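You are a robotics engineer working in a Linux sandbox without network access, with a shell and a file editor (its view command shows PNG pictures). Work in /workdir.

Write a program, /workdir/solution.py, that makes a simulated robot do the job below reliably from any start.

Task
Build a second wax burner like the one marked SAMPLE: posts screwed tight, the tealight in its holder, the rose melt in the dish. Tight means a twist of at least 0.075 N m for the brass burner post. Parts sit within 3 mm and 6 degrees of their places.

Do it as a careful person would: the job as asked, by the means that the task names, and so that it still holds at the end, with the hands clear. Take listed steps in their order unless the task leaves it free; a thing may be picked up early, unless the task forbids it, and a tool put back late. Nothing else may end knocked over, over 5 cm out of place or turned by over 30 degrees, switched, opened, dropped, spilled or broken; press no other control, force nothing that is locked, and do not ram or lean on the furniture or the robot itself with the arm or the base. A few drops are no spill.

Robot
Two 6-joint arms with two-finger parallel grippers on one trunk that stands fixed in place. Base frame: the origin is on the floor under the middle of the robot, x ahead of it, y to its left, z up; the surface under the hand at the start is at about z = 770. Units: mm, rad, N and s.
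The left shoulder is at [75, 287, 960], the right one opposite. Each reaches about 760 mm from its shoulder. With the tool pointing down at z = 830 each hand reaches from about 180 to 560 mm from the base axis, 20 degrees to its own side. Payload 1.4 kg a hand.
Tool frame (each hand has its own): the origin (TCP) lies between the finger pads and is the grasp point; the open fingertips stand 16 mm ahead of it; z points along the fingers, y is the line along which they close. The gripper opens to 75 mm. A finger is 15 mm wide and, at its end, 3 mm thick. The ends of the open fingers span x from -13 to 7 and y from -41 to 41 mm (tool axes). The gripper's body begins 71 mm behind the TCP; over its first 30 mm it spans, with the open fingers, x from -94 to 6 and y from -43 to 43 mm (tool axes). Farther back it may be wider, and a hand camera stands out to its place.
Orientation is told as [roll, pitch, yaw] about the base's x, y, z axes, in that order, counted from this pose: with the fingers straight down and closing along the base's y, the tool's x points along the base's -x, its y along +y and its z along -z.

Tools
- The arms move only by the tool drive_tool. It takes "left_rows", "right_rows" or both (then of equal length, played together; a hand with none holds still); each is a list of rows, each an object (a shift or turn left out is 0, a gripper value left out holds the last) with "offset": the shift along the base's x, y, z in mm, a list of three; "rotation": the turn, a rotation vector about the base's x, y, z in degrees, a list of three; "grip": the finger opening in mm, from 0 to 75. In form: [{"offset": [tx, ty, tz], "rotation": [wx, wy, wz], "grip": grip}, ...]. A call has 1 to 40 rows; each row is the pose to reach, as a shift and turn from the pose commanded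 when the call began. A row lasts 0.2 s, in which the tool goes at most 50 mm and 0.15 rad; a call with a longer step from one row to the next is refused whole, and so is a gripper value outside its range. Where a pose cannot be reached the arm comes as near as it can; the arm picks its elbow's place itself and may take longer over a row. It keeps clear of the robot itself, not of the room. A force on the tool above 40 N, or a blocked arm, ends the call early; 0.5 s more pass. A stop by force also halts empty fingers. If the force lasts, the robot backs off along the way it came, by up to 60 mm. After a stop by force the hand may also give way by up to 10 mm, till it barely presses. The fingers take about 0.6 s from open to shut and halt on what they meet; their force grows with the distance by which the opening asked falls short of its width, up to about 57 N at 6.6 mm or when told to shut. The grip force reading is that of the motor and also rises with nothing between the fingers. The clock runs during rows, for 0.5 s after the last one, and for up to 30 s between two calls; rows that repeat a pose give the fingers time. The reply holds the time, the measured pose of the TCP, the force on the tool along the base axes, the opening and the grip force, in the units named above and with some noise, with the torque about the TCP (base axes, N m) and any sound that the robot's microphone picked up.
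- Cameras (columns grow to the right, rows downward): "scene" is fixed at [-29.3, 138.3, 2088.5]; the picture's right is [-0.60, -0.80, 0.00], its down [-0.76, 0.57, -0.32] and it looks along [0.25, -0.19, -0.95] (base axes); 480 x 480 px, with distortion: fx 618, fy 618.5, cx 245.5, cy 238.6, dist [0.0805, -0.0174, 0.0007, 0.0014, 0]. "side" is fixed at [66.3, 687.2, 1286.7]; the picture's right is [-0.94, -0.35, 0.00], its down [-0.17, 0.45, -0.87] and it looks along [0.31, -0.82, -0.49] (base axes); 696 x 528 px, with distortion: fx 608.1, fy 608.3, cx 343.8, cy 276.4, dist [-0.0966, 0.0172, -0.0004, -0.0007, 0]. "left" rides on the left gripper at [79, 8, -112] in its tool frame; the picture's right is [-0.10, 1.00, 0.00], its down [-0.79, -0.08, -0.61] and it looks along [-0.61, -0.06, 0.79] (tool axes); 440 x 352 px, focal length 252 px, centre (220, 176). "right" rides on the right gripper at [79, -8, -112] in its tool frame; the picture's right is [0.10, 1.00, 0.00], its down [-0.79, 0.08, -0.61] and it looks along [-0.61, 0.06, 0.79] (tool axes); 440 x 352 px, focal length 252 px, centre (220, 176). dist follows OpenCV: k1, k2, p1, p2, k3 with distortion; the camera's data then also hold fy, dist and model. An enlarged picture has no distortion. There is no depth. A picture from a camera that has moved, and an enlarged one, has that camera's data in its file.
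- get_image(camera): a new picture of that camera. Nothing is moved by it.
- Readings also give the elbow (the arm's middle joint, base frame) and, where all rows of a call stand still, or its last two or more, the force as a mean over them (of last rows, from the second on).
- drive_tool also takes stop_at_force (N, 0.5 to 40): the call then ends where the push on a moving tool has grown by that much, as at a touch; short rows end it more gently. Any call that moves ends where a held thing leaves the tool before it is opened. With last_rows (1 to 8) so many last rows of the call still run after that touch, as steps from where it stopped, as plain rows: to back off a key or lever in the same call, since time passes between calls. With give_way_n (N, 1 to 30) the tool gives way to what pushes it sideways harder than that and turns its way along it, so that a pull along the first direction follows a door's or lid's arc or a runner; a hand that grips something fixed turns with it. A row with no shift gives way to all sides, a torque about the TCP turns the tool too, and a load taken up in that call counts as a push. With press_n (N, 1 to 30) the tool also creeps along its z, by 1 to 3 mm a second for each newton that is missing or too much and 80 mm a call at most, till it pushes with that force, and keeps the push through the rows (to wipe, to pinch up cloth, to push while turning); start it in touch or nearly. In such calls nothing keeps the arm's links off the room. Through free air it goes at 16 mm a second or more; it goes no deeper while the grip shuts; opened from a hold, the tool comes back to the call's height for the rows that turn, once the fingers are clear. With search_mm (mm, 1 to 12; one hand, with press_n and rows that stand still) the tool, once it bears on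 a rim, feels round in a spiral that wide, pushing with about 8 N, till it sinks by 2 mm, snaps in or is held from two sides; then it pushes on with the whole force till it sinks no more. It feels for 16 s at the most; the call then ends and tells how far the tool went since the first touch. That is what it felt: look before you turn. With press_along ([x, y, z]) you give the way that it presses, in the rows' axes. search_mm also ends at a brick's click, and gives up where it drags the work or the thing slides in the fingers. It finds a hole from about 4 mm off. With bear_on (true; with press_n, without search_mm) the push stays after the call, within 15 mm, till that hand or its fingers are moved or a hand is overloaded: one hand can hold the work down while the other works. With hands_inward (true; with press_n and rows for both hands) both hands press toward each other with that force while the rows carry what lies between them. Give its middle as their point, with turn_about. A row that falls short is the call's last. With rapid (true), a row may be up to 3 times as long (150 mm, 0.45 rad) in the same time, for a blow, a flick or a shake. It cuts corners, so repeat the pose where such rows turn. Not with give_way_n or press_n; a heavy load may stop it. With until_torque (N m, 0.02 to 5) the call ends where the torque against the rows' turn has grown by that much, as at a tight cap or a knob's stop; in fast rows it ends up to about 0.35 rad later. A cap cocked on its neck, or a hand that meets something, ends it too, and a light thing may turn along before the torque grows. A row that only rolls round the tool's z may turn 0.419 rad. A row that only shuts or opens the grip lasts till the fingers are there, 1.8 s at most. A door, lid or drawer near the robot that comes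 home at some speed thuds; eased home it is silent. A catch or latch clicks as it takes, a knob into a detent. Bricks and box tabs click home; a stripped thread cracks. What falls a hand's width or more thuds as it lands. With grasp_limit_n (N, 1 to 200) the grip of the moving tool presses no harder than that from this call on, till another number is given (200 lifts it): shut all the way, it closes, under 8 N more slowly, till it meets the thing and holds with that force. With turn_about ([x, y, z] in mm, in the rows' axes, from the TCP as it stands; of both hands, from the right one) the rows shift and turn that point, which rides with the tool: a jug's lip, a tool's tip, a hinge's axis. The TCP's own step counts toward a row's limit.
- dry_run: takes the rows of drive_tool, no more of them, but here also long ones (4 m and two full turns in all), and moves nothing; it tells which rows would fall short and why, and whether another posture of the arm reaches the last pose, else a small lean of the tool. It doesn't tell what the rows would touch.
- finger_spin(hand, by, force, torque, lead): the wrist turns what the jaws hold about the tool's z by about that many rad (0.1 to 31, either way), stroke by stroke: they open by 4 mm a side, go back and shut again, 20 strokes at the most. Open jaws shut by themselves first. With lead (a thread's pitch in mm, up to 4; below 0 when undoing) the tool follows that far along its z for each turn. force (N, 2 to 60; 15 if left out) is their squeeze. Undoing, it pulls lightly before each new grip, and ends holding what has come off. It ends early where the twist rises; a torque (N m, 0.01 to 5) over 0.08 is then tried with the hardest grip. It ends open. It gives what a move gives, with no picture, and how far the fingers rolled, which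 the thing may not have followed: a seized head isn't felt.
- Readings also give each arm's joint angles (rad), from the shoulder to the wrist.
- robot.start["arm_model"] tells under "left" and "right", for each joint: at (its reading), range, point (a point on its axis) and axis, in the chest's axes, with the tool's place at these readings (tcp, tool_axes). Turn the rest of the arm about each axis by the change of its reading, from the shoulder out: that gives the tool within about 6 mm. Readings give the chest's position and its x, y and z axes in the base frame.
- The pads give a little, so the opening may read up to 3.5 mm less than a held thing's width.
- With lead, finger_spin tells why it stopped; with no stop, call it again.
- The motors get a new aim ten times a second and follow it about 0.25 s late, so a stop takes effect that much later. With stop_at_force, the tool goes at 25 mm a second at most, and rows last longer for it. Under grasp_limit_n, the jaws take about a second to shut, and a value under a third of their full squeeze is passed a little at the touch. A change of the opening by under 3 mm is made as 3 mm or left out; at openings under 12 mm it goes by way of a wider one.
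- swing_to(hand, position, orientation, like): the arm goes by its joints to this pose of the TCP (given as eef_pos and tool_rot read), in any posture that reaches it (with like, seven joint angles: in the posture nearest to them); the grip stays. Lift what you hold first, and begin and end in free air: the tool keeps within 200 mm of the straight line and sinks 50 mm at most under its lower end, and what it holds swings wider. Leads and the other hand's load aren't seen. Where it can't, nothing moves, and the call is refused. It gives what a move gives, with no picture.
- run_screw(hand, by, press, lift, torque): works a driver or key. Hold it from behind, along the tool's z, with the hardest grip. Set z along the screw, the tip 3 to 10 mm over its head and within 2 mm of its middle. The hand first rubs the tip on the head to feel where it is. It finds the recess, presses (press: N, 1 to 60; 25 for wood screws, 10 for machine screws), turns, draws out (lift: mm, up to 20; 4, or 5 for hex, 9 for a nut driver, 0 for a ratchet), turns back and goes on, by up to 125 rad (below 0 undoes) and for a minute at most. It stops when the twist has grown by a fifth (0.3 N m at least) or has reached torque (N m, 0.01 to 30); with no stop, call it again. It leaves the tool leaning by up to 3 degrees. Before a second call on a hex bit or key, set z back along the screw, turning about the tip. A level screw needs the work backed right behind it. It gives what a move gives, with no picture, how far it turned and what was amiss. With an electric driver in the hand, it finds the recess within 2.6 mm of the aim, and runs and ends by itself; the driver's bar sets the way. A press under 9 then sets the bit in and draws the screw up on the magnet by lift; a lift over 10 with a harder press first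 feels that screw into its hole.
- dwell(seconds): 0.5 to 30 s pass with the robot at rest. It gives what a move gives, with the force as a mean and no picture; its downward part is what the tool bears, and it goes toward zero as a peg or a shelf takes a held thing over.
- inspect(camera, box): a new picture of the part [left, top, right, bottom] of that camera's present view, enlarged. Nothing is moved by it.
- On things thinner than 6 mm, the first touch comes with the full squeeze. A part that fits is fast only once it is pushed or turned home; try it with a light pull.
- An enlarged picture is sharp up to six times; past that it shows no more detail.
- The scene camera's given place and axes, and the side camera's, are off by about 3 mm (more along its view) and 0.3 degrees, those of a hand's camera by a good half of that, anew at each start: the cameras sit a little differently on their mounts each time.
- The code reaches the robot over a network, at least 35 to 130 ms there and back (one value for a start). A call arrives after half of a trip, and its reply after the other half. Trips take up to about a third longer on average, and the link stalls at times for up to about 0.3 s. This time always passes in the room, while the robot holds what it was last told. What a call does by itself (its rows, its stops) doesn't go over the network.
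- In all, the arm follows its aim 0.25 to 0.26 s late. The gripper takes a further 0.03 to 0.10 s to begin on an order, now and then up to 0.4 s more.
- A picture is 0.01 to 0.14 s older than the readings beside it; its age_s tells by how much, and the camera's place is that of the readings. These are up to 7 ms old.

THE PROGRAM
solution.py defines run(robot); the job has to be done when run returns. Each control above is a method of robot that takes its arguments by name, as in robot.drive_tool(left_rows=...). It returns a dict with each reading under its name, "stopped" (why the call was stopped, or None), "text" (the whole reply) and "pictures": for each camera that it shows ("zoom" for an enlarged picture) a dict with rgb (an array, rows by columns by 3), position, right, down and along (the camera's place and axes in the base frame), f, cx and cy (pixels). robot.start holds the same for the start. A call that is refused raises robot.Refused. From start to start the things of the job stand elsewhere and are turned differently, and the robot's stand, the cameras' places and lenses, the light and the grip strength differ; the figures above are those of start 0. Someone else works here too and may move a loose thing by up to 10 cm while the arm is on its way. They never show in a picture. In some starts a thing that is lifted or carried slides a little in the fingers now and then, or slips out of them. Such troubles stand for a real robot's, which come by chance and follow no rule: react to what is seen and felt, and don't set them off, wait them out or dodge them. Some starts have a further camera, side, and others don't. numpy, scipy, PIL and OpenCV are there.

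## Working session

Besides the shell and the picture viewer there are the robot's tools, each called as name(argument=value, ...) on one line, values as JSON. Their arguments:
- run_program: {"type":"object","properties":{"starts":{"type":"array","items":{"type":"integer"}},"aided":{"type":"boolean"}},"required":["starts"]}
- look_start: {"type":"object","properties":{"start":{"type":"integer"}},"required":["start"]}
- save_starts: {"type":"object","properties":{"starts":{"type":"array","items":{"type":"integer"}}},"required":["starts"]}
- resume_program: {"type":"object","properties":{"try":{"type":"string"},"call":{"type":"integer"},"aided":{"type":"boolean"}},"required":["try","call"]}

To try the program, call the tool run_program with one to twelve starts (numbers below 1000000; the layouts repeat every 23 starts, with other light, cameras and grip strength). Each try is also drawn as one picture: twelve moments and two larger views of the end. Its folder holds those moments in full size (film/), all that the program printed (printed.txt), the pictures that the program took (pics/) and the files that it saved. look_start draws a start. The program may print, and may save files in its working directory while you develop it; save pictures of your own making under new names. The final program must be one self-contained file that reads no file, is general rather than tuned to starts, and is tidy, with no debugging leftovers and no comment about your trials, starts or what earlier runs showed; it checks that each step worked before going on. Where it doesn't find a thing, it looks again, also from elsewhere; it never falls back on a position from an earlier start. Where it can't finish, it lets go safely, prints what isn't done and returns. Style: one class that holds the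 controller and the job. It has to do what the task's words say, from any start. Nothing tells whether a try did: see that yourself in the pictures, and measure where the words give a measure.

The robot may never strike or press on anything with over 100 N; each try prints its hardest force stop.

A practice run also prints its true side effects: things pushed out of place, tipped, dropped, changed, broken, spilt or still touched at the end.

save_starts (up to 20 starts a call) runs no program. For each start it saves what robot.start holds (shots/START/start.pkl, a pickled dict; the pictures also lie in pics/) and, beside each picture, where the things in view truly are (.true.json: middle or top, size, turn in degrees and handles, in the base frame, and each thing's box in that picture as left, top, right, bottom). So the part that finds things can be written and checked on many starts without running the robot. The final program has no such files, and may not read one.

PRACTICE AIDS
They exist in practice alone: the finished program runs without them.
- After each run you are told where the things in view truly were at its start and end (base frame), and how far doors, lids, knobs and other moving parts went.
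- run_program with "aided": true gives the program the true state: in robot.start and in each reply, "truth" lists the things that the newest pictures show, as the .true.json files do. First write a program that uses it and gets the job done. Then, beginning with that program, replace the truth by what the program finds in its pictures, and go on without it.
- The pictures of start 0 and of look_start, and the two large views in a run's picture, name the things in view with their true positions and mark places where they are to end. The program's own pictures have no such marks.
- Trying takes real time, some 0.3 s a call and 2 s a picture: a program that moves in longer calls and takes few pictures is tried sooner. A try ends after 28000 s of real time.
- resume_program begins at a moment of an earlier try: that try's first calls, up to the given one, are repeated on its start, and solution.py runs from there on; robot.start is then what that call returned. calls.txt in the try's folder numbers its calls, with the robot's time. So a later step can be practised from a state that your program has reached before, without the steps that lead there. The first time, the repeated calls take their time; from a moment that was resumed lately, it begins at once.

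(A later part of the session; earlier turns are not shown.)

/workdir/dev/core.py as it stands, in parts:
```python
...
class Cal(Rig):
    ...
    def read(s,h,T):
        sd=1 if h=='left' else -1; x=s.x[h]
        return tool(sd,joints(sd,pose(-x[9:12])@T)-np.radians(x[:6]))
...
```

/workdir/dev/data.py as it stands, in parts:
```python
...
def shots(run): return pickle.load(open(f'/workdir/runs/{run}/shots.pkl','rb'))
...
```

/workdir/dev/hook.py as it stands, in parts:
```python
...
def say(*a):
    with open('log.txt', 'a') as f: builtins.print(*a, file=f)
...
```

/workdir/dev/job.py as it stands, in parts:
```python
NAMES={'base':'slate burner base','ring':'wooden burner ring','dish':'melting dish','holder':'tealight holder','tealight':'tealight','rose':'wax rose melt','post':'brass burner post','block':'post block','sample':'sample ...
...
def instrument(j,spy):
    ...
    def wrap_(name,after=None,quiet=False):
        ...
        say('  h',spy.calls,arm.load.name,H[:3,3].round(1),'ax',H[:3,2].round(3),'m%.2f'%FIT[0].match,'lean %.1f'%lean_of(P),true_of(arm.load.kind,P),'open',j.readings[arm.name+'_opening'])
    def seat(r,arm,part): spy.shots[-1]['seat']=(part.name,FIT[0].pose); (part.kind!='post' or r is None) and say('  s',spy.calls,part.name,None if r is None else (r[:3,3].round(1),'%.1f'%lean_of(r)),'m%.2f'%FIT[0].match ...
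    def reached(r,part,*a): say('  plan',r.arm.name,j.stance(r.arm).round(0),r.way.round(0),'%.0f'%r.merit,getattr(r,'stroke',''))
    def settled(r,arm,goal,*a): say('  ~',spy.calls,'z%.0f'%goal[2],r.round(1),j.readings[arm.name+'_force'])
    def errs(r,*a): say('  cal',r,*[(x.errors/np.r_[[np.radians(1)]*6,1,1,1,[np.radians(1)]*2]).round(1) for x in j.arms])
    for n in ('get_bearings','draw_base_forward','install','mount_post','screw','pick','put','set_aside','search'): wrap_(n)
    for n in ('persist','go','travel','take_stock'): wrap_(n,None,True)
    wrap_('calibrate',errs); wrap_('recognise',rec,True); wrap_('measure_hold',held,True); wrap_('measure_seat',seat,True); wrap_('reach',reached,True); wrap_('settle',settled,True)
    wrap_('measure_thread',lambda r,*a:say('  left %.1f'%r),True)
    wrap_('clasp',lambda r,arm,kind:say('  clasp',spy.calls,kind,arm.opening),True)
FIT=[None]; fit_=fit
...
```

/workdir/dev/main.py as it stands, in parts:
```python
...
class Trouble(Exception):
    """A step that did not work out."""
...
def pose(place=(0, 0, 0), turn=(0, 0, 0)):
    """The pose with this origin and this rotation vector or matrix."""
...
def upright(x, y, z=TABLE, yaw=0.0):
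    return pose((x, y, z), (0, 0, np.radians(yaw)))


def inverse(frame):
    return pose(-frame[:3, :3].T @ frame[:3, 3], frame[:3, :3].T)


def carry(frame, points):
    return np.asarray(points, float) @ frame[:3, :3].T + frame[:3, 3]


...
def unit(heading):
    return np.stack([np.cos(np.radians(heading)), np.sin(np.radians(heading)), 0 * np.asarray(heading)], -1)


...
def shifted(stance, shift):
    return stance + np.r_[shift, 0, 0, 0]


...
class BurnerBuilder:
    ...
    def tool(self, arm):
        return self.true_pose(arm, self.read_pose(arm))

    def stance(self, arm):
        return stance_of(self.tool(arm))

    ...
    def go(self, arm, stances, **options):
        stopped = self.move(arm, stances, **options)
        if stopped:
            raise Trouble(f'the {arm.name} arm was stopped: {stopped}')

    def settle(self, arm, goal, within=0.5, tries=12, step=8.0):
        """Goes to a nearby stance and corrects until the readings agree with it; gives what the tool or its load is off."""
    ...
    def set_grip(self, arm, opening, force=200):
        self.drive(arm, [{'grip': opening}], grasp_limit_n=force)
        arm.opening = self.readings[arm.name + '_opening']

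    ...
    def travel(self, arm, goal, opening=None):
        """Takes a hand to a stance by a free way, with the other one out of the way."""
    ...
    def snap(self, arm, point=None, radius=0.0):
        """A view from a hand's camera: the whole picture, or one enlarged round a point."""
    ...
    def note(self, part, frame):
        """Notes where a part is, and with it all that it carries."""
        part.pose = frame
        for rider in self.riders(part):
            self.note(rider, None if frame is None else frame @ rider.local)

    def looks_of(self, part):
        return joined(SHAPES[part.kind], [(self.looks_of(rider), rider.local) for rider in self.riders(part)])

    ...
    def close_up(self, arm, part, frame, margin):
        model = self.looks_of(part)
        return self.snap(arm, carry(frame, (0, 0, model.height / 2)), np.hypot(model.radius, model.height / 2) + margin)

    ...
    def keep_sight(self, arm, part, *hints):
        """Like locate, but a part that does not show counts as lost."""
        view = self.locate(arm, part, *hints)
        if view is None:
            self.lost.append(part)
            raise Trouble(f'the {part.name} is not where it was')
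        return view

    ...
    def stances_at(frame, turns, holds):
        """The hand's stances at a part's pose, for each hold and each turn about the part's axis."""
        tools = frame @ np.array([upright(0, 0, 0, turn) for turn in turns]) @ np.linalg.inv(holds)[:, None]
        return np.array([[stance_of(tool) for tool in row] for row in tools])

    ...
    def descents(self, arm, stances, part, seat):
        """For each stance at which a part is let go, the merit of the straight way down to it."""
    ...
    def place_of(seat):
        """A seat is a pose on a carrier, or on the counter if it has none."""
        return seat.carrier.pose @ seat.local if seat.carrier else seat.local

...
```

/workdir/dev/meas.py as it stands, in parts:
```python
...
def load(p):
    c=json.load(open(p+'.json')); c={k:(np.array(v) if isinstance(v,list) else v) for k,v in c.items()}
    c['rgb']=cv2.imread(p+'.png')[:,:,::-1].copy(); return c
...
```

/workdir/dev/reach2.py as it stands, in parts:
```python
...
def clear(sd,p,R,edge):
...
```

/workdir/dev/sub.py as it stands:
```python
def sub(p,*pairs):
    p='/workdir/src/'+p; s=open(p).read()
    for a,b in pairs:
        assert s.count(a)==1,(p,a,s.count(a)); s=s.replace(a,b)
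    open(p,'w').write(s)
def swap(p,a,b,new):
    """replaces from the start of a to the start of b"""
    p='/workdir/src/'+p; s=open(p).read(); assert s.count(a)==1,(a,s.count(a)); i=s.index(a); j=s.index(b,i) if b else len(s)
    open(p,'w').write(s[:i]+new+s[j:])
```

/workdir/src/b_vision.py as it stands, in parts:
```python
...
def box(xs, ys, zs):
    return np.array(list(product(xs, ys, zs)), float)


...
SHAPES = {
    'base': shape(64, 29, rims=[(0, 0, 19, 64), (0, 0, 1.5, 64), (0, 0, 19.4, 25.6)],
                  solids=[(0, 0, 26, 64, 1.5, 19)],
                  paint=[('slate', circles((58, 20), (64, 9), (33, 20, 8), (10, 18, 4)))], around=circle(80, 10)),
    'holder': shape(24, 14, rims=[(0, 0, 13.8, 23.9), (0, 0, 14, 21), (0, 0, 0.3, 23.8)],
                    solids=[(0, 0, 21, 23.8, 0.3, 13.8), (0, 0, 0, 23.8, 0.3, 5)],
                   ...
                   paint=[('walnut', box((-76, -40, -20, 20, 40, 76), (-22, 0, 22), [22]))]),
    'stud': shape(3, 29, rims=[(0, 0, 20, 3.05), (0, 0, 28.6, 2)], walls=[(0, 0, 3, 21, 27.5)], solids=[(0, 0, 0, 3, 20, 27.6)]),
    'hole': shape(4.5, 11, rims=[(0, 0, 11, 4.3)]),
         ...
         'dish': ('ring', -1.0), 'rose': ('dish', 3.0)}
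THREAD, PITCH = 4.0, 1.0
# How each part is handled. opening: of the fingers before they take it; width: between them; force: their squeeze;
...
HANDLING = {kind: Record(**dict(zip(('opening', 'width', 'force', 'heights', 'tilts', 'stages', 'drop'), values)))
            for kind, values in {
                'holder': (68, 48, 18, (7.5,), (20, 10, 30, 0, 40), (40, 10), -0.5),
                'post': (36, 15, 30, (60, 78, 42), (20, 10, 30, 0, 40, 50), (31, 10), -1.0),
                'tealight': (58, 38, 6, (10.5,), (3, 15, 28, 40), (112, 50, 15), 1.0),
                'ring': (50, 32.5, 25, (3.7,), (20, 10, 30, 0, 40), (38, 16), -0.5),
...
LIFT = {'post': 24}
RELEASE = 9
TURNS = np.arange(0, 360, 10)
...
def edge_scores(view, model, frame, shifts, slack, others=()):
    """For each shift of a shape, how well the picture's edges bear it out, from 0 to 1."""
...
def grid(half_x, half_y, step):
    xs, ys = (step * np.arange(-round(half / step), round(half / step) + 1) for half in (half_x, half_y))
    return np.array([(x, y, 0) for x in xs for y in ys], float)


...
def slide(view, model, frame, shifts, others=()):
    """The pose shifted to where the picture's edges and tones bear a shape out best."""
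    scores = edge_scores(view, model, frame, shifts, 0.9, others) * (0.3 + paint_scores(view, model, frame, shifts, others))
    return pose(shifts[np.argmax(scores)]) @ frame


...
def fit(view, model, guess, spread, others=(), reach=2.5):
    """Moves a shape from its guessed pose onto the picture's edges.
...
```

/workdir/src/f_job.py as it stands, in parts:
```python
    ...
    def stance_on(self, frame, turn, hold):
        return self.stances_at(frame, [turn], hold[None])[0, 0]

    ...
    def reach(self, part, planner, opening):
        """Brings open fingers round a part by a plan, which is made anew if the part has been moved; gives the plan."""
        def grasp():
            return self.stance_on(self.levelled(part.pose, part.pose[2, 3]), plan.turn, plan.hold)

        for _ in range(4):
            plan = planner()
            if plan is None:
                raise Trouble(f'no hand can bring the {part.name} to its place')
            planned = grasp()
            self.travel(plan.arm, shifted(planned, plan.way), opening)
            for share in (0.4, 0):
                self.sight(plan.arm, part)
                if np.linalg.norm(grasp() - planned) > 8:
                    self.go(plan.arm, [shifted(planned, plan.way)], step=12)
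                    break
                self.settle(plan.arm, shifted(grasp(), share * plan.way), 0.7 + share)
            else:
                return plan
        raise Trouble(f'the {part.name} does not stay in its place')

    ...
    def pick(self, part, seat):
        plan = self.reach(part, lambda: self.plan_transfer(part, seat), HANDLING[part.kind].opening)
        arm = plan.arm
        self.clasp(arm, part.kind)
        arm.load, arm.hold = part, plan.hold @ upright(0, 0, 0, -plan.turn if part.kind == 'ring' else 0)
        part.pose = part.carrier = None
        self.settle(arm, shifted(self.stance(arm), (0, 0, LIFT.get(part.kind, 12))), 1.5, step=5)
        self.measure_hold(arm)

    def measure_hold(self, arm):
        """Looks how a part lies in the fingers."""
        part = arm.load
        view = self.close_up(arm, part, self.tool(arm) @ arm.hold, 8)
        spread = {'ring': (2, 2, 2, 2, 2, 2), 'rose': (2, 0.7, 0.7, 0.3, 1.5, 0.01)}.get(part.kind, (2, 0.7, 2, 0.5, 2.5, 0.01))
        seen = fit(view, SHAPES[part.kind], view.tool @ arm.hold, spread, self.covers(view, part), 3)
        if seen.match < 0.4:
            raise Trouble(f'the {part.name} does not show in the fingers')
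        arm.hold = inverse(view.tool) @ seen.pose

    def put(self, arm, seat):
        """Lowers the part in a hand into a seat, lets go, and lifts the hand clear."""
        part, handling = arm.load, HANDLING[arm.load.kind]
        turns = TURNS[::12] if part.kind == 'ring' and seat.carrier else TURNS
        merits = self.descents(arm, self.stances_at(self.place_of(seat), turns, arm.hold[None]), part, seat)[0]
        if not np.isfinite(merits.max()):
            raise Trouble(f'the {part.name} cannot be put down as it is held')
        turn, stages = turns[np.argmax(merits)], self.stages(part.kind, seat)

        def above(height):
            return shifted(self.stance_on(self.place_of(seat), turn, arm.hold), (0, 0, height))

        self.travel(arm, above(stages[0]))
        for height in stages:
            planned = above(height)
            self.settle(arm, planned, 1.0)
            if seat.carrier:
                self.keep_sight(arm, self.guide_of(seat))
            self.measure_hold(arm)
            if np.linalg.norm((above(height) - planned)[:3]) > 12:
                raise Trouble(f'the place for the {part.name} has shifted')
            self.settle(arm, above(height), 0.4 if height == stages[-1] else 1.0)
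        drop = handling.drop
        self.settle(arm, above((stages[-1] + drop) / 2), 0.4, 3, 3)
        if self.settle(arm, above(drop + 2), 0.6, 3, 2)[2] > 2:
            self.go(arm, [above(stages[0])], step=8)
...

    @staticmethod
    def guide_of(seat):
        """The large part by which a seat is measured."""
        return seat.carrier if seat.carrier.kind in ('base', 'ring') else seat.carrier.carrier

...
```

```bash
cd /workdir/dev; grep -v -E '^ +(~)' ../runs/029_start3/log.txt | cut -c1-330
```

```text
  h 3 post 3 [30.2 -0.3 56. ] ax [-0.49  0.   -0.87] m0.86 lean 0.3 [ 1.6  0.1 -0.7] open 13.7
X 2.5 0 7 True 1.00 lean 0.6 [-5.2, 0.4] s5.0 r-2.0 t0 -0.2°
  h 16 post 3 [29.1 -0.2 55.5] ax [-0.51  0.01 -0.86] m0.91 lean 1.6 [ 4.1  0.1 -0.6] open 13.7
X 0 6 7 True 0.88 lean 0.3 [-6.7, 0.6] s6.3 r-2.4 t0 -1.1°
  h 27 post 3 [31.3 -0.2 56. ] ax [-0.52  0.01 -0.86] m0.90 lean 0.8 [ 2.6  0.5 -0.2] open 13.7
X 2 6 5 True 0.91 lean 0.0 [-7.8, 0.5] s7.3 r-1.7 t0 -0.8°
  h 36 post 3 [32.1 -0.3 55.8] ax [-0.53  0.01 -0.85] m0.92 lean 1.2 [ 3.5  0.9 -0.4] open 13.7
X 3.5 0 5 False 0.38 lean 0.9 [-7.4, 4.9] s6.8 r-3.9 t-3 -0.9° [-4.3, -3.1] s3.6 r-4.1 t-4 -0.7° [0.6, 0.0] s-0.6 r-4.5 t-4 -0.8° [0.3, -0.5] s-0.3 r-4.3 t-4 -0.8° [-0.3, 1.1] s0.3 r-4.1 t-4 -0.9° [0.0, -2.4] s-0.2 r-4.2 t-4 -0.7° [0.3, 1.4] s-0.2 r-4.5 t-4 -0.8° [-0.8, 0.4] s0.7 r-4.4 t-4 -0.8°
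  h 61 post 3 [33.3 -0.2 56.5] ax [-0.53  0.01 -0.85] m0.81 lean 0.4 [3.5 0.7 0.6] open 13.7
X 2.5 0 7 True 0.88 lean 0.7 [-5.9, 0.3] s5.4 r-1.9 t0 -0.7°
  h 71 post 3 [34.5 -0.4 56.4] ax [-0.56  0.01 -0.83] m0.84 lean 2.1 [ 3. -1. -0.] open 13.7
X 0 6 7 True 0.32 lean 0.4 [-7.1, 3.2] s6.2 r-5.9 t-4 -1.6° [-2.5, -2.0] s1.9 r-3.2 t-4 -1.5° [-5.0, 1.0] s4.4 r-6.1 t-4 -1.5°
  h 89 post 3 [36.3 -0.3 57.2] ax [-0.56  0.01 -0.83] m0.81 lean 0.3 [ 3.3  1.3 -1.9] open 13.7
X 2 6 5 True 0.90 lean 0.9 [-6.1, 0.3] s5.4 r-2.1 t0 -0.7°
  h 97 post 3 [35.6 -0.2 57.2] ax [-0.54  0.   -0.84] m0.83 lean 1.1 [ 3.3  0.9 -1.8] open 13.7
X 3.5 0 5 True 0.94 lean 0.7 [-5.9, 0.5] s5.3 r-1.8 t0 -0.2°
  h 104 post 3 [35.2 -0.2 56.1] ax [-0.57  0.   -0.82] m0.87 lean 2.5 [ 3.8  0.3 -1. ] open 13.7
X 2.5 0 7 False 0.31 lean 0.4 [-7.9, 3.1] s6.7 r-3.6 t-3 -1.0° [-1.6, -1.7] s1.3 r-2.7 t-4 -0.9° [-2.0, -0.9] s1.7 r-4.5 t-4 -1.1° [-0.9, 0.7] s0.8 r-4.5 t-4 -1.2° [-0.7, 0.8] s0.7 r-4.6 t-4 -1.3° [-1.7, -0.9] s1.4 r-4.8 t-4 -1.3° [-0.2, 0.3] s0.2 r-4.9 t-4 -1.3° [1.3, -0.6] s-1.2 r-2.6 t-4 -1.4°
  h 131 post 3 [38.2 -0.2 56.3] ax [-0.6   0.01 -0.8 ] m0.89 lean 2.0 [ 3.9  0.1 -0.3] open 13.7
X 0 6 7 False 0.41 lean 1.0 [-7.7, 1.7] s6.1 r-4.1 t-4 -1.4° [-3.9, -0.5] s3.0 r-4.6 t-4 -1.3° [-3.4, 0.3] s2.7 r-4.7 t-4 -1.5° [-2.1, -0.2] s1.6 r-4.6 t-4 -1.5° [-2.9, 0.2] s2.3 r-4.8 t-4 -1.6° [-1.8, -1.4] s1.3 r-3.3 t-4 -1.6° [-4.2, 2.2] s3.4 r-5.2 t-4 -1.6° [-1.0, -0.8] s0.8 r-5.6 t-4 -1.7°
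  h 154 post 3 [40.7 -0.2 55.9] ax [-0.6  0.  -0.8] m0.79 lean 0.6 [ 2.1  0.5 -1.1] open 13.7
X 2 6 5 False 0.39 lean 0.3 [-8.5, 2.6] s7.3 r-4.8 t-4 -0.4° [-3.3, -0.2] s2.7 r-5.2 t-4 -0.5° [-4.9, -3.9] s3.9 r-5.3 t-4 -0.5° [-0.1, 3.3] s0.2 r-5.0 t-4 -0.4° [0.0, 0.1] s-0.0 r-5.0 t-4 -0.5° [0.0, 0.4] s0.0 r-5.0 t-4 -0.4° [0.4, -2.4] s-0.5 r-5.0 t-4 -0.4° [-1.3, 1.9] s1.2 r-5.1 t-4 -0.4°
  h 176 post 3 [41.1 -0.2 56.7] ax [-0.59 -0.   -0.81] m0.82 lean 0.7 [ 2.7 -0.  -2.2] open 13.7
X 3.5 0 5 False 0.37 lean 0.4 [-8.2, 2.9] s7.2 r-4.6 t-4 -0.5° [-1.6, -1.0] s1.3 r-5.1 t-4 -0.5° [-3.2, -1.1] s2.7 r-5.2 t-4 -0.6° [0.0, 1.7] s0.1 r-5.0 t-4 -0.4° [-1.4, -0.8] s1.2 r-5.0 t-4 -0.5° [1.4, 1.0] s-1.1 r-5.2 t-4 -0.5° [0.0, -1.9] s-0.1 r-5.2 t-4 -0.5° [-0.8, 0.7] s0.8 r-5.2 t-4 -0.5°
  h 199 post 3 [41.3 -0.2 56.6] ax [-0.58  0.   -0.81] m0.82 lean 0.3 [ 2.3  1.4 -1.9] open 13.7
X 2.5 0 7 False 0.41 lean 1.0 [8.2, 2.0] s-6.4 r0.8 t4 -0.2° [-20.2, 0.0] s17.6 r-6.1 t-3 -1.9° [-3.8, -2.2] s3.2 r-2.7 t0 -1.2° [1.5, 0.9] s-1.2 r-6.3 t-3 -1.9° [-2.0, -2.3] s1.5 r-2.4 t1 0.2° [0.3, 2.9] s-0.1 r-3.9 t-4 -1.8° [1.0, 1.1] s-0.7 r-3.2 t-4 -1.9° [-1.8, -0.8] s1.5 r-5.3 t-4 -1.9°
  h 227 post 3 [43.5 -0.4 55.2] ax [-0.58  0.   -0.81] m0.67 lean 0.2 [ 1.5  0.2 -1.7] open 13.7
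X 0 6 7 False 0.44 lean 1.1 [-2.3, 3.8] s2.1 r-2.4 t-2 -0.9° [0.0, -2.9] s-0.2 r-3.1 t-1 -1.1° [5.5, -2.1] s-4.8 r1.3 t3 -1.8° [3.0, 1.4] s-2.5 r1.7 t4 -1.9° [-4.4, -2.4] s3.7 r-0.2 t1 -1.6° [3.2, 2.5] s-2.6 r1.5 t4 -1.4° [-9.1, -2.3] s8.0 r-2.2 t1 -1.2° [-7.9, 5.0] s7.4 r-6.5 t-4 -0.7°
  h 259 post 3 [46.1 -0.5 55.2] ax [-0.6   0.01 -0.8 ] m0.85 lean 1.8 [ 1.1  1.3 -3.9] open 13.7
X 2 6 5 False 0.32 lean 0.2 [-6.4, 5.6] s5.8 r-2.5 t-1 -0.2° [-4.9, -3.6] s4.0 r-4.0 t-2 0.0° [-4.2, 0.3] s3.7 r-4.2 t-3 0.2° [-3.2, -2.4] s2.6 r-4.4 t-3 0.2° [1.2, 0.7] s-1.0 r-2.9 t-1 0.4° [-5.1, -1.5] s4.4 r-5.0 t-3 0.2° [-0.2, 0.8] s0.2 r-5.0 t-4 0.3° [-0.5, 1.3] s0.5 r-4.8 t-3 0.3°
  h 281 post 3 [46.5 -0.5 54.4] ax [-0.62  0.01 -0.78] m0.86 lean 1.6 [ 1.9  1.1 -2.9] open 13.7
X 3.5 0 5 False 0.35 lean 0.2 [-7.5, 5.3] s6.3 r-2.8 t-2 -0.1° [-5.9, -2.7] s4.7 r-3.9 t-3 -0.1° [-2.4, 1.4] s2.1 r-4.6 t-4 -0.0° [-2.7, -0.1] s2.2 r-4.8 t-4 0.1° [-2.4, -1.2] s2.0 r-4.8 t-4 0.0° [-0.2, -0.9] s0.1 r-4.6 t-3 0.0° [-1.8, 0.7] s1.6 r-4.3 t-3 0.0° [-0.7, 1.3] s0.6 r-4.6 t-4 0.1°
```

```bash
cd /workdir/dev; python3 - <<'EOF'
from sub import *
sub('b_vision.py',("'post': (36, 15, 30, (60, 78, 42), (20, 10, 30, 0, 40, 50), (31, 10), -1.0),","'post': (36, 15, 57, (60, 42, 78), (30, 20, 40, 10, 50), (31, 18), -1.0),"),
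 ("THREAD, PITCH = 4.0, 1.0","THREAD, PITCH, STUD_TOP = 4.0, 1.0, 28.6"),
 ("rims=[(0, 0, 20, 3.05), (0, 0, 28.6, 2)]","rims=[(0, 0, 20, 3.05), (0, 0, 28.6, 2)]"))
swap('f_job.py',"        arm.load, arm.hold = part, plan.hold @","    @staticmethod\n    def guide_of",'''        arm.load, arm.hold = part, plan.hold @ upright(0, 0, 0, -plan.turn if part.kind == 'ring' else 0)
        arm.hold[:3:2, 3] = carry(inverse(self.tool(arm)), part.pose[:3, 3])[::2]
        part.pose = part.carrier = None
        self.go(arm, [shifted(self.stance(arm), (0, 0, LIFT.get(part.kind, 12) + 4))], step=4)
        self.measure_hold(arm)

    def measure_hold(self, arm):
        """Looks how a part lies in the fingers, where it may have slid or swung."""
        part, model = arm.load, SHAPES[arm.load.kind]
        view = self.close_up(arm, part, self.tool(arm) @ arm.hold, 12)
        covers = self.covers(view, part)
        spread = {'ring': (2, 2, 2, 2, 2, 2), 'rose': (2, 0.7, 1.5, 0.3, 1.5, 0.01),
                  'post': (0.7, 0.7, 3, 0.5, 2.5, 0.01)}.get(part.kind, (2, 0.7, 2, 0.5, 2.5, 0.01))
        seen = fit(view, model, view.tool @ arm.hold, spread, covers, 3)
        if seen.match < 0.65:
            shifts = box(np.arange(-8, 8.1), [0], np.arange(-8, 14.1)) @ view.tool[:3, :3].T
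            for swing in np.radians((0, -7, 7, -15, 15)):
                guess = slide(view, model, view.tool @ pose(turn=(0, swing, 0)) @ arm.hold, shifts, covers)
                seen = max(seen, fit(view, model, guess, spread, covers, 3), key=lambda one: one.match)
        if seen.match < 0.4:
            raise Trouble(f'the {part.name} does not show in the fingers')
        arm.hold = inverse(view.tool) @ seen.pose

    def put(self, arm, seat):
        """Lowers the part in a hand into a seat, lets go, and lifts the hand clear."""
        part, handling = arm.load, HANDLING[arm.load.kind]
        turns = TURNS[::12] if part.kind == 'ring' and seat.carrier else TURNS
        merits = self.descents(arm, self.stances_at(self.place_of(seat), turns, arm.hold[None]), part, seat)[0]
        if not np.isfinite(merits.max()):
            raise Trouble(f'the {part.name} cannot be put down as it is held')
        turn, stages = turns[np.argmax(merits)], self.stages(part.kind, seat)

        def above(height):
            return shifted(self.stance_on(self.place_of(seat), turn, arm.hold), (0, 0, height))

        self.travel(arm, above(stages[0]))
        for height in stages:
            planned = above(height)
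            self.settle(arm, planned, 1.2)
            if seat.carrier:
                self.keep_sight(arm, self.guide_of(seat))
            self.measure_hold(arm)
            if np.linalg.norm((above(height) - planned)[:3]) > 14:
                raise Trouble(f'the place for the {part.name} has shifted')
            self.settle(arm, above(height), 0.8)
        if not (self.thread_on(arm, seat, above) if part.kind == 'post' and seat.carrier else self.lower(arm, above, stages[-1])):
            self.go(arm, [above(stages[0])], step=5)
            raise Trouble(f'the {part.name} does not go into its place')
        self.go(arm, [above(handling.drop)], step=1, in_touch=True)
        self.set_grip(arm, handling.width + RELEASE)
        arm.load = None
        part.carrier, part.local = seat.carrier, seat.local
        self.note(part, self.place_of(seat))
        self.settle(arm, above(handling.drop + 4), 1.2, 2, 3)
        self.go(arm, [above(stages[0])], step=8)

    def lower(self, arm, above, height):
        """Takes a part down the last bit; tells whether it gets there."""
        drop = HANDLING[arm.load.kind].drop
        self.settle(arm, above((height + drop) / 2), 0.7, 4, 3)
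        return self.settle(arm, above(drop + 2), 0.8, 3, 2)[2] < 2

    def find_stud(self, arm, seat, reach):
        """Measures the base by the stud under a held post; gives the view, the stud's top, and whether it showed."""
        view = self.snap(arm, self.place_of(seat)[:3, 3] + [0, 0, 6], 32)
        model, covers = SHAPES['stud'], self.covers(view, self.base)
        base = fit(view, self.looks_of(self.base), self.base.pose, (2, 2, 0.3, 0.1, 0.1, 0.01), covers, 4).pose
        stud, shifts = base @ upright(*seat.local[:2, 3], 0), grid(reach, reach, 0.4)
        guess = pose(shifts[np.argmax(edge_scores(view, model, stud, shifts, 0.25, covers))]) @ stud
        seen = fit(view, model, guess, (0.7, 0.7, 0.01, 0.01, 0.01, 0.01), covers, 1.2)
        if seen.match > 0.65:
            stud, ways = seen.pose, (seat.local[:2, 3], carry(inverse(base), seen.pose[:3, 3]))
            base = base @ pose(turn=(0, 0, np.diff([np.arctan2(way[1], way[0]) for way in ways])[0]))
        self.note(self.base, base)
        return view, carry(stud, (0, 0, STUD_TOP)), seen.match > 0.65

    def thread_on(self, arm, seat, above):
        """Lowers a post onto a stud, circling a little as it presses; tells whether it has sunk onto it.

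        A post that has sunk looks nearer to the camera than the stud; any other miss corrects the next try.
        """
        if not self.find_stud(arm, seat, 5)[2]:
            return False
        self.settle(arm, above(13), 1.0)
        rows = np.arange(30)
        sway = (np.interp(rows, (0, 5, 24, 29), (0, 2.5, 2.5, 0))[:, None] * unit(60.0 * rows)
                + np.outer(np.interp(rows, (0, 8, 24), (8, 2, -7)), (0, 0, 1)))
        correction = np.zeros(3)
        for _ in range(6):
            self.go(arm, [shifted(above(0), correction + shift) for shift in [(0, 0, 13), (0, 0, 13), *sway]], in_touch=True)
            view, top, _ = self.find_stud(arm, seat, 0)
            foot = fit(view, SHAPES['post'], view.tool @ arm.hold, (1, 1, 3, 1, 2, 0.01), reach=3).pose[:3, 3]
            ray = (foot - view.camera[:3, 3]) / (foot[2] - view.camera[2, 3])
            miss = foot - top - ray * (foot - top)[2]
            sunk = miss[:2] @ ray[:2] / (ray[:2] @ ray[:2])
            aside = np.linalg.norm((miss - sunk * ray)[:2])
            if 3.6 < sunk < 8 and aside < 1.2 and foot[2] < top[2] - 2.5:
                return True
            if aside > 0.8 or not 0.5 < sunk < 3.6:
                correction -= 0.7 * miss * min(1, 4 / np.linalg.norm(miss))
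        return False

''')
sub('f_job.py',("self.settle(plan.arm, shifted(grasp(), share * plan.way), 0.7 + share)","self.settle(plan.arm, shifted(grasp(), share * plan.way), 0.8 + share)"))
s=open('job.py').read()
s=s.replace("    wrap_('measure_thread'","""    def stud(r,arm,st,reach):
        v,top,ok=r; f=fit_(v,SHAPES['post'],v.tool@arm.hold,(1,1,3,1,2,.01),reach=3); foot=f.pose[:3,3]; ray=(foot-v.camera[:3,3])/(foot[2]-v.camera[2,3]); miss=foot-top-ray*(foot-top)[2]; sunk=miss[:2]@ray[:2]/(ray[:2]@ray[:2])
        spy.shots[-1]['things']=[('post',f.pose),('stud',pose(top-[0,0,STUD_TOP]))]; T=[t for t in spy.truth or [] if t['name']==NAMES['post']]
        say('  stud',spy.calls,'%.2f'%FIT[0].match,*([] if reach else ['sunk %.1f aside %.1f r %.1f'%(sunk,np.linalg.norm((miss-sunk*ray)[:2]),(foot-top)[2]),T and min(T,key=lambda t:np.linalg.norm(top[:2]-t['centre'][:2]))['centre'][2]-842]))
    wrap_('find_stud',stud,True)
    wrap_('measure_thread'""")
open('job.py','w').write(s)
EOF
./mk job
```

```text
1645 solution.py
```

run_program(starts=[22,3,4,6], aided=true)

```text
start 22: the program ran to its end; ended at 1348 s after 687 calls; force stops 0; side effects: burner tealight is still touched; picture: runs/030_start22/film.png
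truly, at the start (base frame, mm): slate burner base middle [409.0, 25.0, 784.0], turned -89.0 degrees; tealight holder middle [330.0, -137.0, 777.0], turned 51.0 degrees; tealight middle [302.0, -26.0, 778.0], turned -57.0 degrees; wooden burner ring middle [407.0, -271.0, 776.0], turned -110.0 degrees; melting dish middle [465.0, -132.0, 782.0], turned 86.0 degrees; wax rose melt middle [364.0, 219.0, 787.0], turned -137.0 degrees; brass burner post middle [447.0, 268.0, 824.0], turned -88.0 degrees; brass burner post middle [448.0, 213.0, 824.0], turned -88.0 degrees; brass burner post middle [450.0, 158.0, 824.0], turned -88.0 degrees; post block middle [448.0, 213.0, 781.0], turned -88.0 degrees; small candle box middle [618.0, 90.0, 1147.0], turned -92.0 degrees; small candle box middle [628.0, 370.0, 1147.0], turned -90.0 degrees; sample wax burner middle [632.0, -180.0, 846.0], turned -90.0 degrees
truly, at the end (base frame, mm): slate burner base middle [353.0, 83.0, 784.0], turned -146.0 degrees; tealight holder middle [352.0, 84.0, 793.0], turned 5.0 degrees; tealight middle [351.0, 86.0, 898.0], turned -53.0 degrees; wooden burner ring middle [407.0, -271.0, 776.0], turned -110.0 degrees; melting dish middle [465.0, -132.0, 782.0], turned 86.0 degrees; wax rose melt middle [364.0, 219.0, 787.0], turned -137.0 degrees; brass burner post middle [378.0, 45.0, 838.0], turned 174.0 degrees; brass burner post middle [373.0, 125.0, 838.0], turned -156.0 degrees; brass burner post middle [307.0, 80.0, 838.0], turned -137.0 degrees; post block middle [440.0, 216.0, 781.0], turned -87.0 degrees; measuring jug middle [414.0, -533.0, 830.0], turned 70.0 degrees; small candle box middle [618.0, 90.0, 1147.0], turned -92.0 degrees; small candle box middle [628.0, 190.0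, 1147.0], turned -95.0 degrees; six-petal silicone mould middle [628.0, -350.0, 1119.0], turned 90.0 degrees; sample wax burner middle [632.0, -180.0, 846.0], turned -90.0 degrees; small candle box middle [618.0, 280.0, 1147.0], turned -85.0 degrees
truly, parts that move: top hutch drawer slides from 0 (shut) to 368 (open) mm: 0 at the start, 0 to 0 on the way, 0 at the end; left hutch door turns from 0 (shut) to 108 (open) degrees: 0 at the start, 0 to 0 on the way, 0 at the end; middle hutch drawer slides from 0 (shut) to 368 (open) mm: 0 at the start, 0 to 0 on the way, 0 at the end

start 3: the program ran to its end; ended at 1633 s after 944 calls; force stops 0; side effects: none; picture: runs/030_start3/film.png
truly, at the start (base frame, mm): slate burner base middle [405.0, 9.0, 784.0], turned 179.0 degrees; tealight holder middle [547.0, 82.0, 777.0], turned 133.0 degrees; tealight middle [339.0, -244.0, 778.0], turned 130.0 degrees; wooden burner ring middle [462.0, -147.0, 776.0], turned -90.0 degrees; melting dish middle [336.0, 205.0, 782.0], turned 60.0 degrees; wax rose melt middle [472.0, 370.0, 787.0], turned -90.0 degrees; brass burner post middle [446.0, 248.0, 824.0], turned -88.0 degrees; brass burner post middle [449.0, 193.0, 824.0], turned -88.0 degrees; brass burner post middle [451.0, 138.0, 824.0], turned -88.0 degrees; post block middle [449.0, 193.0, 781.0], turned -88.0 degrees; small candle box middle [618.0, 280.0, 1147.0], turned -85.0 degrees; small candle box middle [628.0, 190.0, 1147.0], turned -95.0 degrees; small candle box middle [618.0, 90.0, 1147.0], turned -92.0 degrees; small candle box middle [628.0, 370.0, 1147.0], turned -90.0 degrees; sample wax burner middle [632.0, -180.0, 846.0], turned -90.0 degrees; top hutch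 drawer middle [427.0, -250.0, 604.0], slid to 0.0 (shut 0.0, open 368.0)
truly, at the end (base frame, mm): slate burner base middle [323.0, 33.0, 784.0], turned 128.0 degrees; tealight holder middle [322.0, 33.0, 793.0], turned 30.0 degrees; tealight middle [339.0, -244.0, 778.0], turned 130.0 degrees; wooden burner ring middle [462.0, -147.0, 776.0], turned -90.0 degrees; melting dish middle [336.0, 205.0, 782.0], turned 60.0 degrees; wax rose melt middle [472.0, 370.0, 787.0], turned -90.0 degrees; brass burner post middle [365.0, 16.0, 838.0], turned -172.0 degrees; brass burner post middle [317.0, 79.0, 838.0], turned -152.0 degrees; brass burner post middle [286.0, 5.0, 839.0], turned -10.0 degrees; post block middle [440.0, 196.0, 781.0], turned -87.0 degrees; measuring jug middle [414.0, -533.0, 830.0], turned 70.0 degrees; small candle box middle [618.0, 90.0, 1147.0], turned -92.0 degrees; small candle box middle [628.0, 190.0, 1147.0], turned -95.0 degrees; small candle box middle [618.0, 280.0, 1147.0], turned -85.0 degrees; sample wax burner middle [632.0, -180.0, 846.0], turned -90.0 degrees; top hutch drawer middle [427.0, -250.0, 604.0], slid to 0.0 (shut 0.0, open 368.0)
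truly, parts that move: top hutch drawer slides from 0 (shut) to 368 (open) mm: 0 at the start, 0 to 0 on the way, 0 at the end; left hutch door turns from 0 (shut) to 108 (open) degrees: 0 at the start, 0 to 0 on the way, 0 at the end

start 4: the program ran to its end; ended at 1258 s after 648 calls; force stops 0; side effects: burner post0 is still touched; picture: runs/030_start4/film.png
truly, at the start (base frame, mm): slate burner base middle [497.0, 5.0, 784.0], turned 65.0 degrees; tealight holder middle [367.0, 73.0, 777.0], turned 89.0 degrees; tealight middle [367.0, -3.0, 778.0], turned 142.0 degrees; wooden burner ring middle [442.0, -246.0, 776.0], turned 65.0 degrees; melting dish middle [371.0, 165.0, 782.0], turned -179.0 degrees; wax rose melt middle [285.0, 173.0, 787.0], turned -94.0 degrees; brass burner post middle [541.0, 291.0, 824.0], turned -123.0 degrees; brass burner post middle [511.0, 245.0, 824.0], turned -123.0 degrees; brass burner post middle [481.0, 199.0, 824.0], turned -123.0 degrees; post block middle [511.0, 245.0, 781.0], turned -123.0 degrees; small candle box middle [618.0, 280.0, 1147.0], turned -85.0 degrees; small candle box middle [628.0, 190.0, 1147.0], turned -95.0 degrees; small candle box middle [628.0, 370.0, 1147.0], turned -90.0 degrees; small candle box middle [618.0, 90.0, 1147.0], turned -92.0 degrees; sample wax burner middle [632.0, -180.0, 846.0], turned -90.0 degrees
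truly, at the end (base frame, mm): slate burner base middle [336.0, -35.0, 784.0], turned 44.0 degrees; tealight holder middle [337.0, -35.0, 793.0], turned 28.0 degrees; tealight middle [309.0, -223.0, 778.0], turned 121.0 degrees; wooden burner ring middle [442.0, -246.0, 776.0], turned 65.0 degrees; melting dish middle [371.0, 165.0, 782.0], turned -179.0 degrees; wax rose melt middle [285.0, 173.0, 787.0], turned -94.0 degrees; brass burner post middle [324.0, -74.0, 872.0], turned 179.0 degrees; brass burner post middle [304.0, -2.0, 838.0], turned 154.0 degrees; brass burner post middle [381.0, -23.0, 838.0], turned 163.0 degrees; measuring jug middle [415.0, -532.0, 830.0], turned 70.0 degrees; sample wax burner middle [632.0, -180.0, 846.0], turned -90.0 degrees; top hutch drawer middle [427.0, -250.0, 604.0], slid to 0.0 (shut 0.0, open 368.0); post block middle [495.0, 246.0, 781.0], turned -126.0 degrees; six-petal silicone mould middle [628.0, -350.0, 1119.0], turned 90.0 degrees; four-petal silicone mould middle [628.0, -580.0, 1119.0], turned 150.0 degrees; small candle box middle [618.0, 90.0, 1147.0], turned -92.0 degrees
truly, parts that move: top hutch drawer slides from 0 (shut) to 368 (open) mm: 0 at the start, 0 to 0 on the way, 0 at the end; middle hutch drawer slides from 0 (shut) to 368 (open) mm: 0 at the start, 0 to 0 on the way, 0 at the end; left hutch door turns from 0 (shut) to 108 (open) degrees: 0 at the start, 0 to 0 on the way, 0 at the end

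start 6: the program ran to its end; ended at 454 s after 242 calls; force stops 0; side effects: burner post0 is still touched; picture: runs/030_start6/film.png
truly, at the start (base frame, mm): slate burner base middle [446.0, 18.0, 784.0], turned -114.0 degrees; tealight holder middle [407.0, -330.0, 777.0], turned -146.0 degrees; tealight middle [331.0, -119.0, 778.0], turned 130.0 degrees; wooden burner ring middle [455.0, -199.0, 776.0], turned -83.0 degrees; melting dish middle [306.0, 176.0, 782.0], turned 90.0 degrees; wax rose melt middle [547.0, 321.0, 787.0], turned -77.0 degrees; brass burner post middle [422.0, 283.0, 824.0], turned -79.0 degrees; brass burner post middle [432.0, 229.0, 824.0], turned -79.0 degrees; brass burner post middle [443.0, 175.0, 824.0], turned -79.0 degrees; post block middle [432.0, 229.0, 781.0], turned -79.0 degrees; small candle box middle [628.0, 190.0, 1147.0], turned -95.0 degrees; small candle box middle [618.0, 280.0, 1147.0], turned -85.0 degrees; small candle box middle [618.0, 90.0, 1147.0], turned -92.0 degrees; small candle box middle [628.0, 370.0, 1147.0], turned -90.0 degrees; sample wax burner middle [632.0, -180.0, 846.0], turned -90.0 degrees
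truly, at the end (base frame, mm): slate burner base middle [359.0, 33.0, 784.0], turned -125.0 degrees; tealight holder middle [360.0, 34.0, 795.0], turned -101.0 degrees; tealight middle [331.0, -119.0, 778.0], turned 130.0 degrees; wooden burner ring middle [455.0, -199.0, 776.0], turned -83.0 degrees; melting dish middle [306.0, 176.0, 782.0], turned 90.0 degrees; wax rose melt middle [547.0, 321.0, 787.0], turned -77.0 degrees; brass burner post middle [396.0, 8.0, 873.0], turned -122.0 degrees; brass burner post middle [431.0, 229.0, 824.0], turned -78.0 degrees; brass burner post middle [442.0, 175.0, 824.0], turned -78.0 degrees; post block middle [431.0, 229.0, 781.0], turned -78.0 degrees; measuring jug middle [415.0, -532.0, 830.0], turned 70.0 degrees; sample wax burner middle [632.0, -180.0, 846.0], turned -90.0 degrees; small candle box middle [618.0, 90.0, 1147.0], turned -92.0 degrees; top hutch drawer middle [427.0, -250.0, 604.0], slid to 0.0 (shut 0.0, open 368.0); six-petal silicone mould middle [628.0, -350.0, 1119.0], turned 90.0 degrees; nine-petal silicone mould middle [628.0, -460.0, 1119.0], turned 120.0 degrees
truly, parts that move: top hutch drawer slides from 0 (shut) to 368 (open) mm: 0 at the start, 0 to 0 on the way, 0 at the end
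```

```bash
cd /workdir/dev; ./brief 030_start22 030_start3
```

```text
== 030_start22
2 0s search 
43 76s search 
49 89s search 
77 124s draw_base_forward
77 124s set_aside tealight 
77 124s pick tealight seat:[311.21 298.07]
 plan left [301. -27. 795. -60. 3. -0.] [ 0. 0. 48.] 32 
88 141s put left seat:[311.21 298.07]
 plan left [381. 66. 807. -39. 30. 0.] [ 0. 0. 48.] 47 
160 268s install holder
160 268s pick holder seat:base
 plan left [ 330. -135. 793. -60. 20. 0.] [ 0. 0. 48.] 32 
171 291s put left seat:base
 s 191 holder (([ 0.2, 0.2, -0. ]), 0.2) m0.79
191 316s mount_post 
191 316s pick post 3 seat:base
 plan left [446. 267. 837. -8. 30. -0.] [ 0. 0. 80.] 31 
205 340s put left seat:base
 stud 224 0.96
 stud 228 0.31 sunk 5.7 aside 0.5 r -7.5 0.0
232 382s screw post 3 
 plan left [411. 59. 869. 34. 12. 0.] [ 0. 0. 48.] 34 140
3.1 2.6 2.1 1.8 1.7 1.4 0.8 0.4 0.0 -0.5 -0.5 -1.0 
347 641s mount_post 
347 641s pick post 2 seat:base
 plan left [446. 213. 837. -6. 30. 0.] [ 0. 0. 80.] 31 
356 656s put left seat:base
 stud 369 0.98
 stud 375 0.00 sunk 5.5 aside 0.1 r -6.3 0.0
380 693s screw post 2 
 plan left [351. 124. 869. 33. 12. 0.] [ 0. 0. 48.] 34 140
3.9 3.5 3.0 2.7 2.3 2.0 1.5 1.2 0.7 0.3 0.2 -0.6 
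489 954s mount_post 
489 954s pick post 1 seat:base
 plan left [449. 160. 836. -14. 30. 0.] [ 0. 0. 80.] 31 
502 975s put left seat:base
 stud 514 0.98
 stud 519 0.01 sunk 6.1 aside 0.3 r -7.8 0.0
523 1009s screw post 1 
 plan left [316. 68. 870. 26. 12. 0.] [ 0. 0. 48.] 34 140
3.2 2.8 2.3 1.7 1.4 1.0 0.6 0.2 -0.3 -0.5 -0.7 -1.1 
653 1293s install tealight
653 1293s pick tealight seat:holder
 plan left [313. 298. 793. -0. 3. 0.] [ 0. 0. 48.] 21 
665 1313s put left seat:holder
687 !!! put Trouble(the tealight does not go into its place)
687 1348s install tealight
687 1348s put left seat:holder
687 !!! put Trouble(the tealight cannot be put down as it is held)
687 1348s install tealight
687 1348s put left seat:holder
687 !!! put Trouble(the tealight cannot be put down as it is held)
687 1348s install tealight
687 1348s put left seat:holder
687 !!! put Trouble(the tealight cannot be put down as it is held)
687 1348s install tealight
687 1348s put left seat:holder
687 !!! put Trouble(the tealight cannot be put down as it is held)
Traceback (most recent call last):
<run_path>.Trouble: the tealight cannot be put down as it is held

== 030_start3
2 0s search 
43 72s search 
49 85s search 
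78 117s draw_base_forward
 plan left [361. 37. 808. -41. 30. 0.] [ 0. 0. 48.] 51 
130 217s install holder
130 217s pick holder seat:base
 plan left [543. 82. 792. -0. 30. -0.] [-35. -0. 38.] 29 
146 246s put left seat:base
 s 173 holder (([-0.1, 0.1, -0. ]), 0.0) m0.73
173 279s mount_post 
173 279s pick post 3 seat:base
 plan left [446. 249. 837. -8. 30. 0.] [ 0. 0. 80.] 31 
182 294s put left seat:base
 stud 197 0.94
 stud 201 0.01 sunk 6.3 aside 0.4 r -7.4 0.0
206 330s screw post 3 
 plan right [399. 56. 867. 119. 12. 1.] [ 0. 0. 48.] 34 140
3.1 2.3 2.4 1.9 1.3 1.2 0.2 0.8 -0.0 -0.3 -0.9 -1.1 
377 662s mount_post 
377 662s pick post 2 seat:base
 plan left [447. 193. 837. -6. 30. 0.] [ 0. 0. 80.] 31 
391 687s put left seat:base
 stud 402 0.93
 stud 407 0.00 sunk 5.5 aside 0.1 r -6.7 0.0
411 716s screw post 2 
415 !!! reach Trouble(the base is not where it was)
415 726s search 
423 743s mount_post 
423 743s screw post 2 
 plan right [317. 73. 870. 124. 12. 0.] [ 0. 0. 48.] 34 140
3.0 2.5 2.4 1.6 1.0 0.9 0.8 0.4 -0.2 -0.4 -0.9 -0.9 
576 1070s mount_post 
576 1070s pick post 1 seat:base
 plan left [450. 139. 837. -24. 30. 0.] [ 0. 0. 80.] 31 
589 1093s put left seat:base
 stud 608 0.84
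 stud 612 0.00 sunk 4.6 aside 0.0 r -5.7 0.0
617 1134s screw post 1 
 plan left [288. 4. 871. 18. 12. 0.] [ 0. 0. 48.] 34 140
3.3 2.9 2.5 2.1 1.6 1.2 0.8 
 s 699 post 1 None m0.00
699 !!! measure_thread Trouble(post 1 does not stand on its stud)
699 1309s search 
763 !!! search Trouble(not found: post 1)
763 1390s search 
826 !!! search Trouble(not found: post 1)
826 1474s search 
893 !!! search Trouble(not found: post 1)
893 1566s search 
938 1620s mount_post 
938 1620s pick post 1 seat:base
944 !!! reach Trouble(the post 1 is not where it was)
Traceback (most recent call last):
<run_path>.Trouble: the post 1 is not where it was
```

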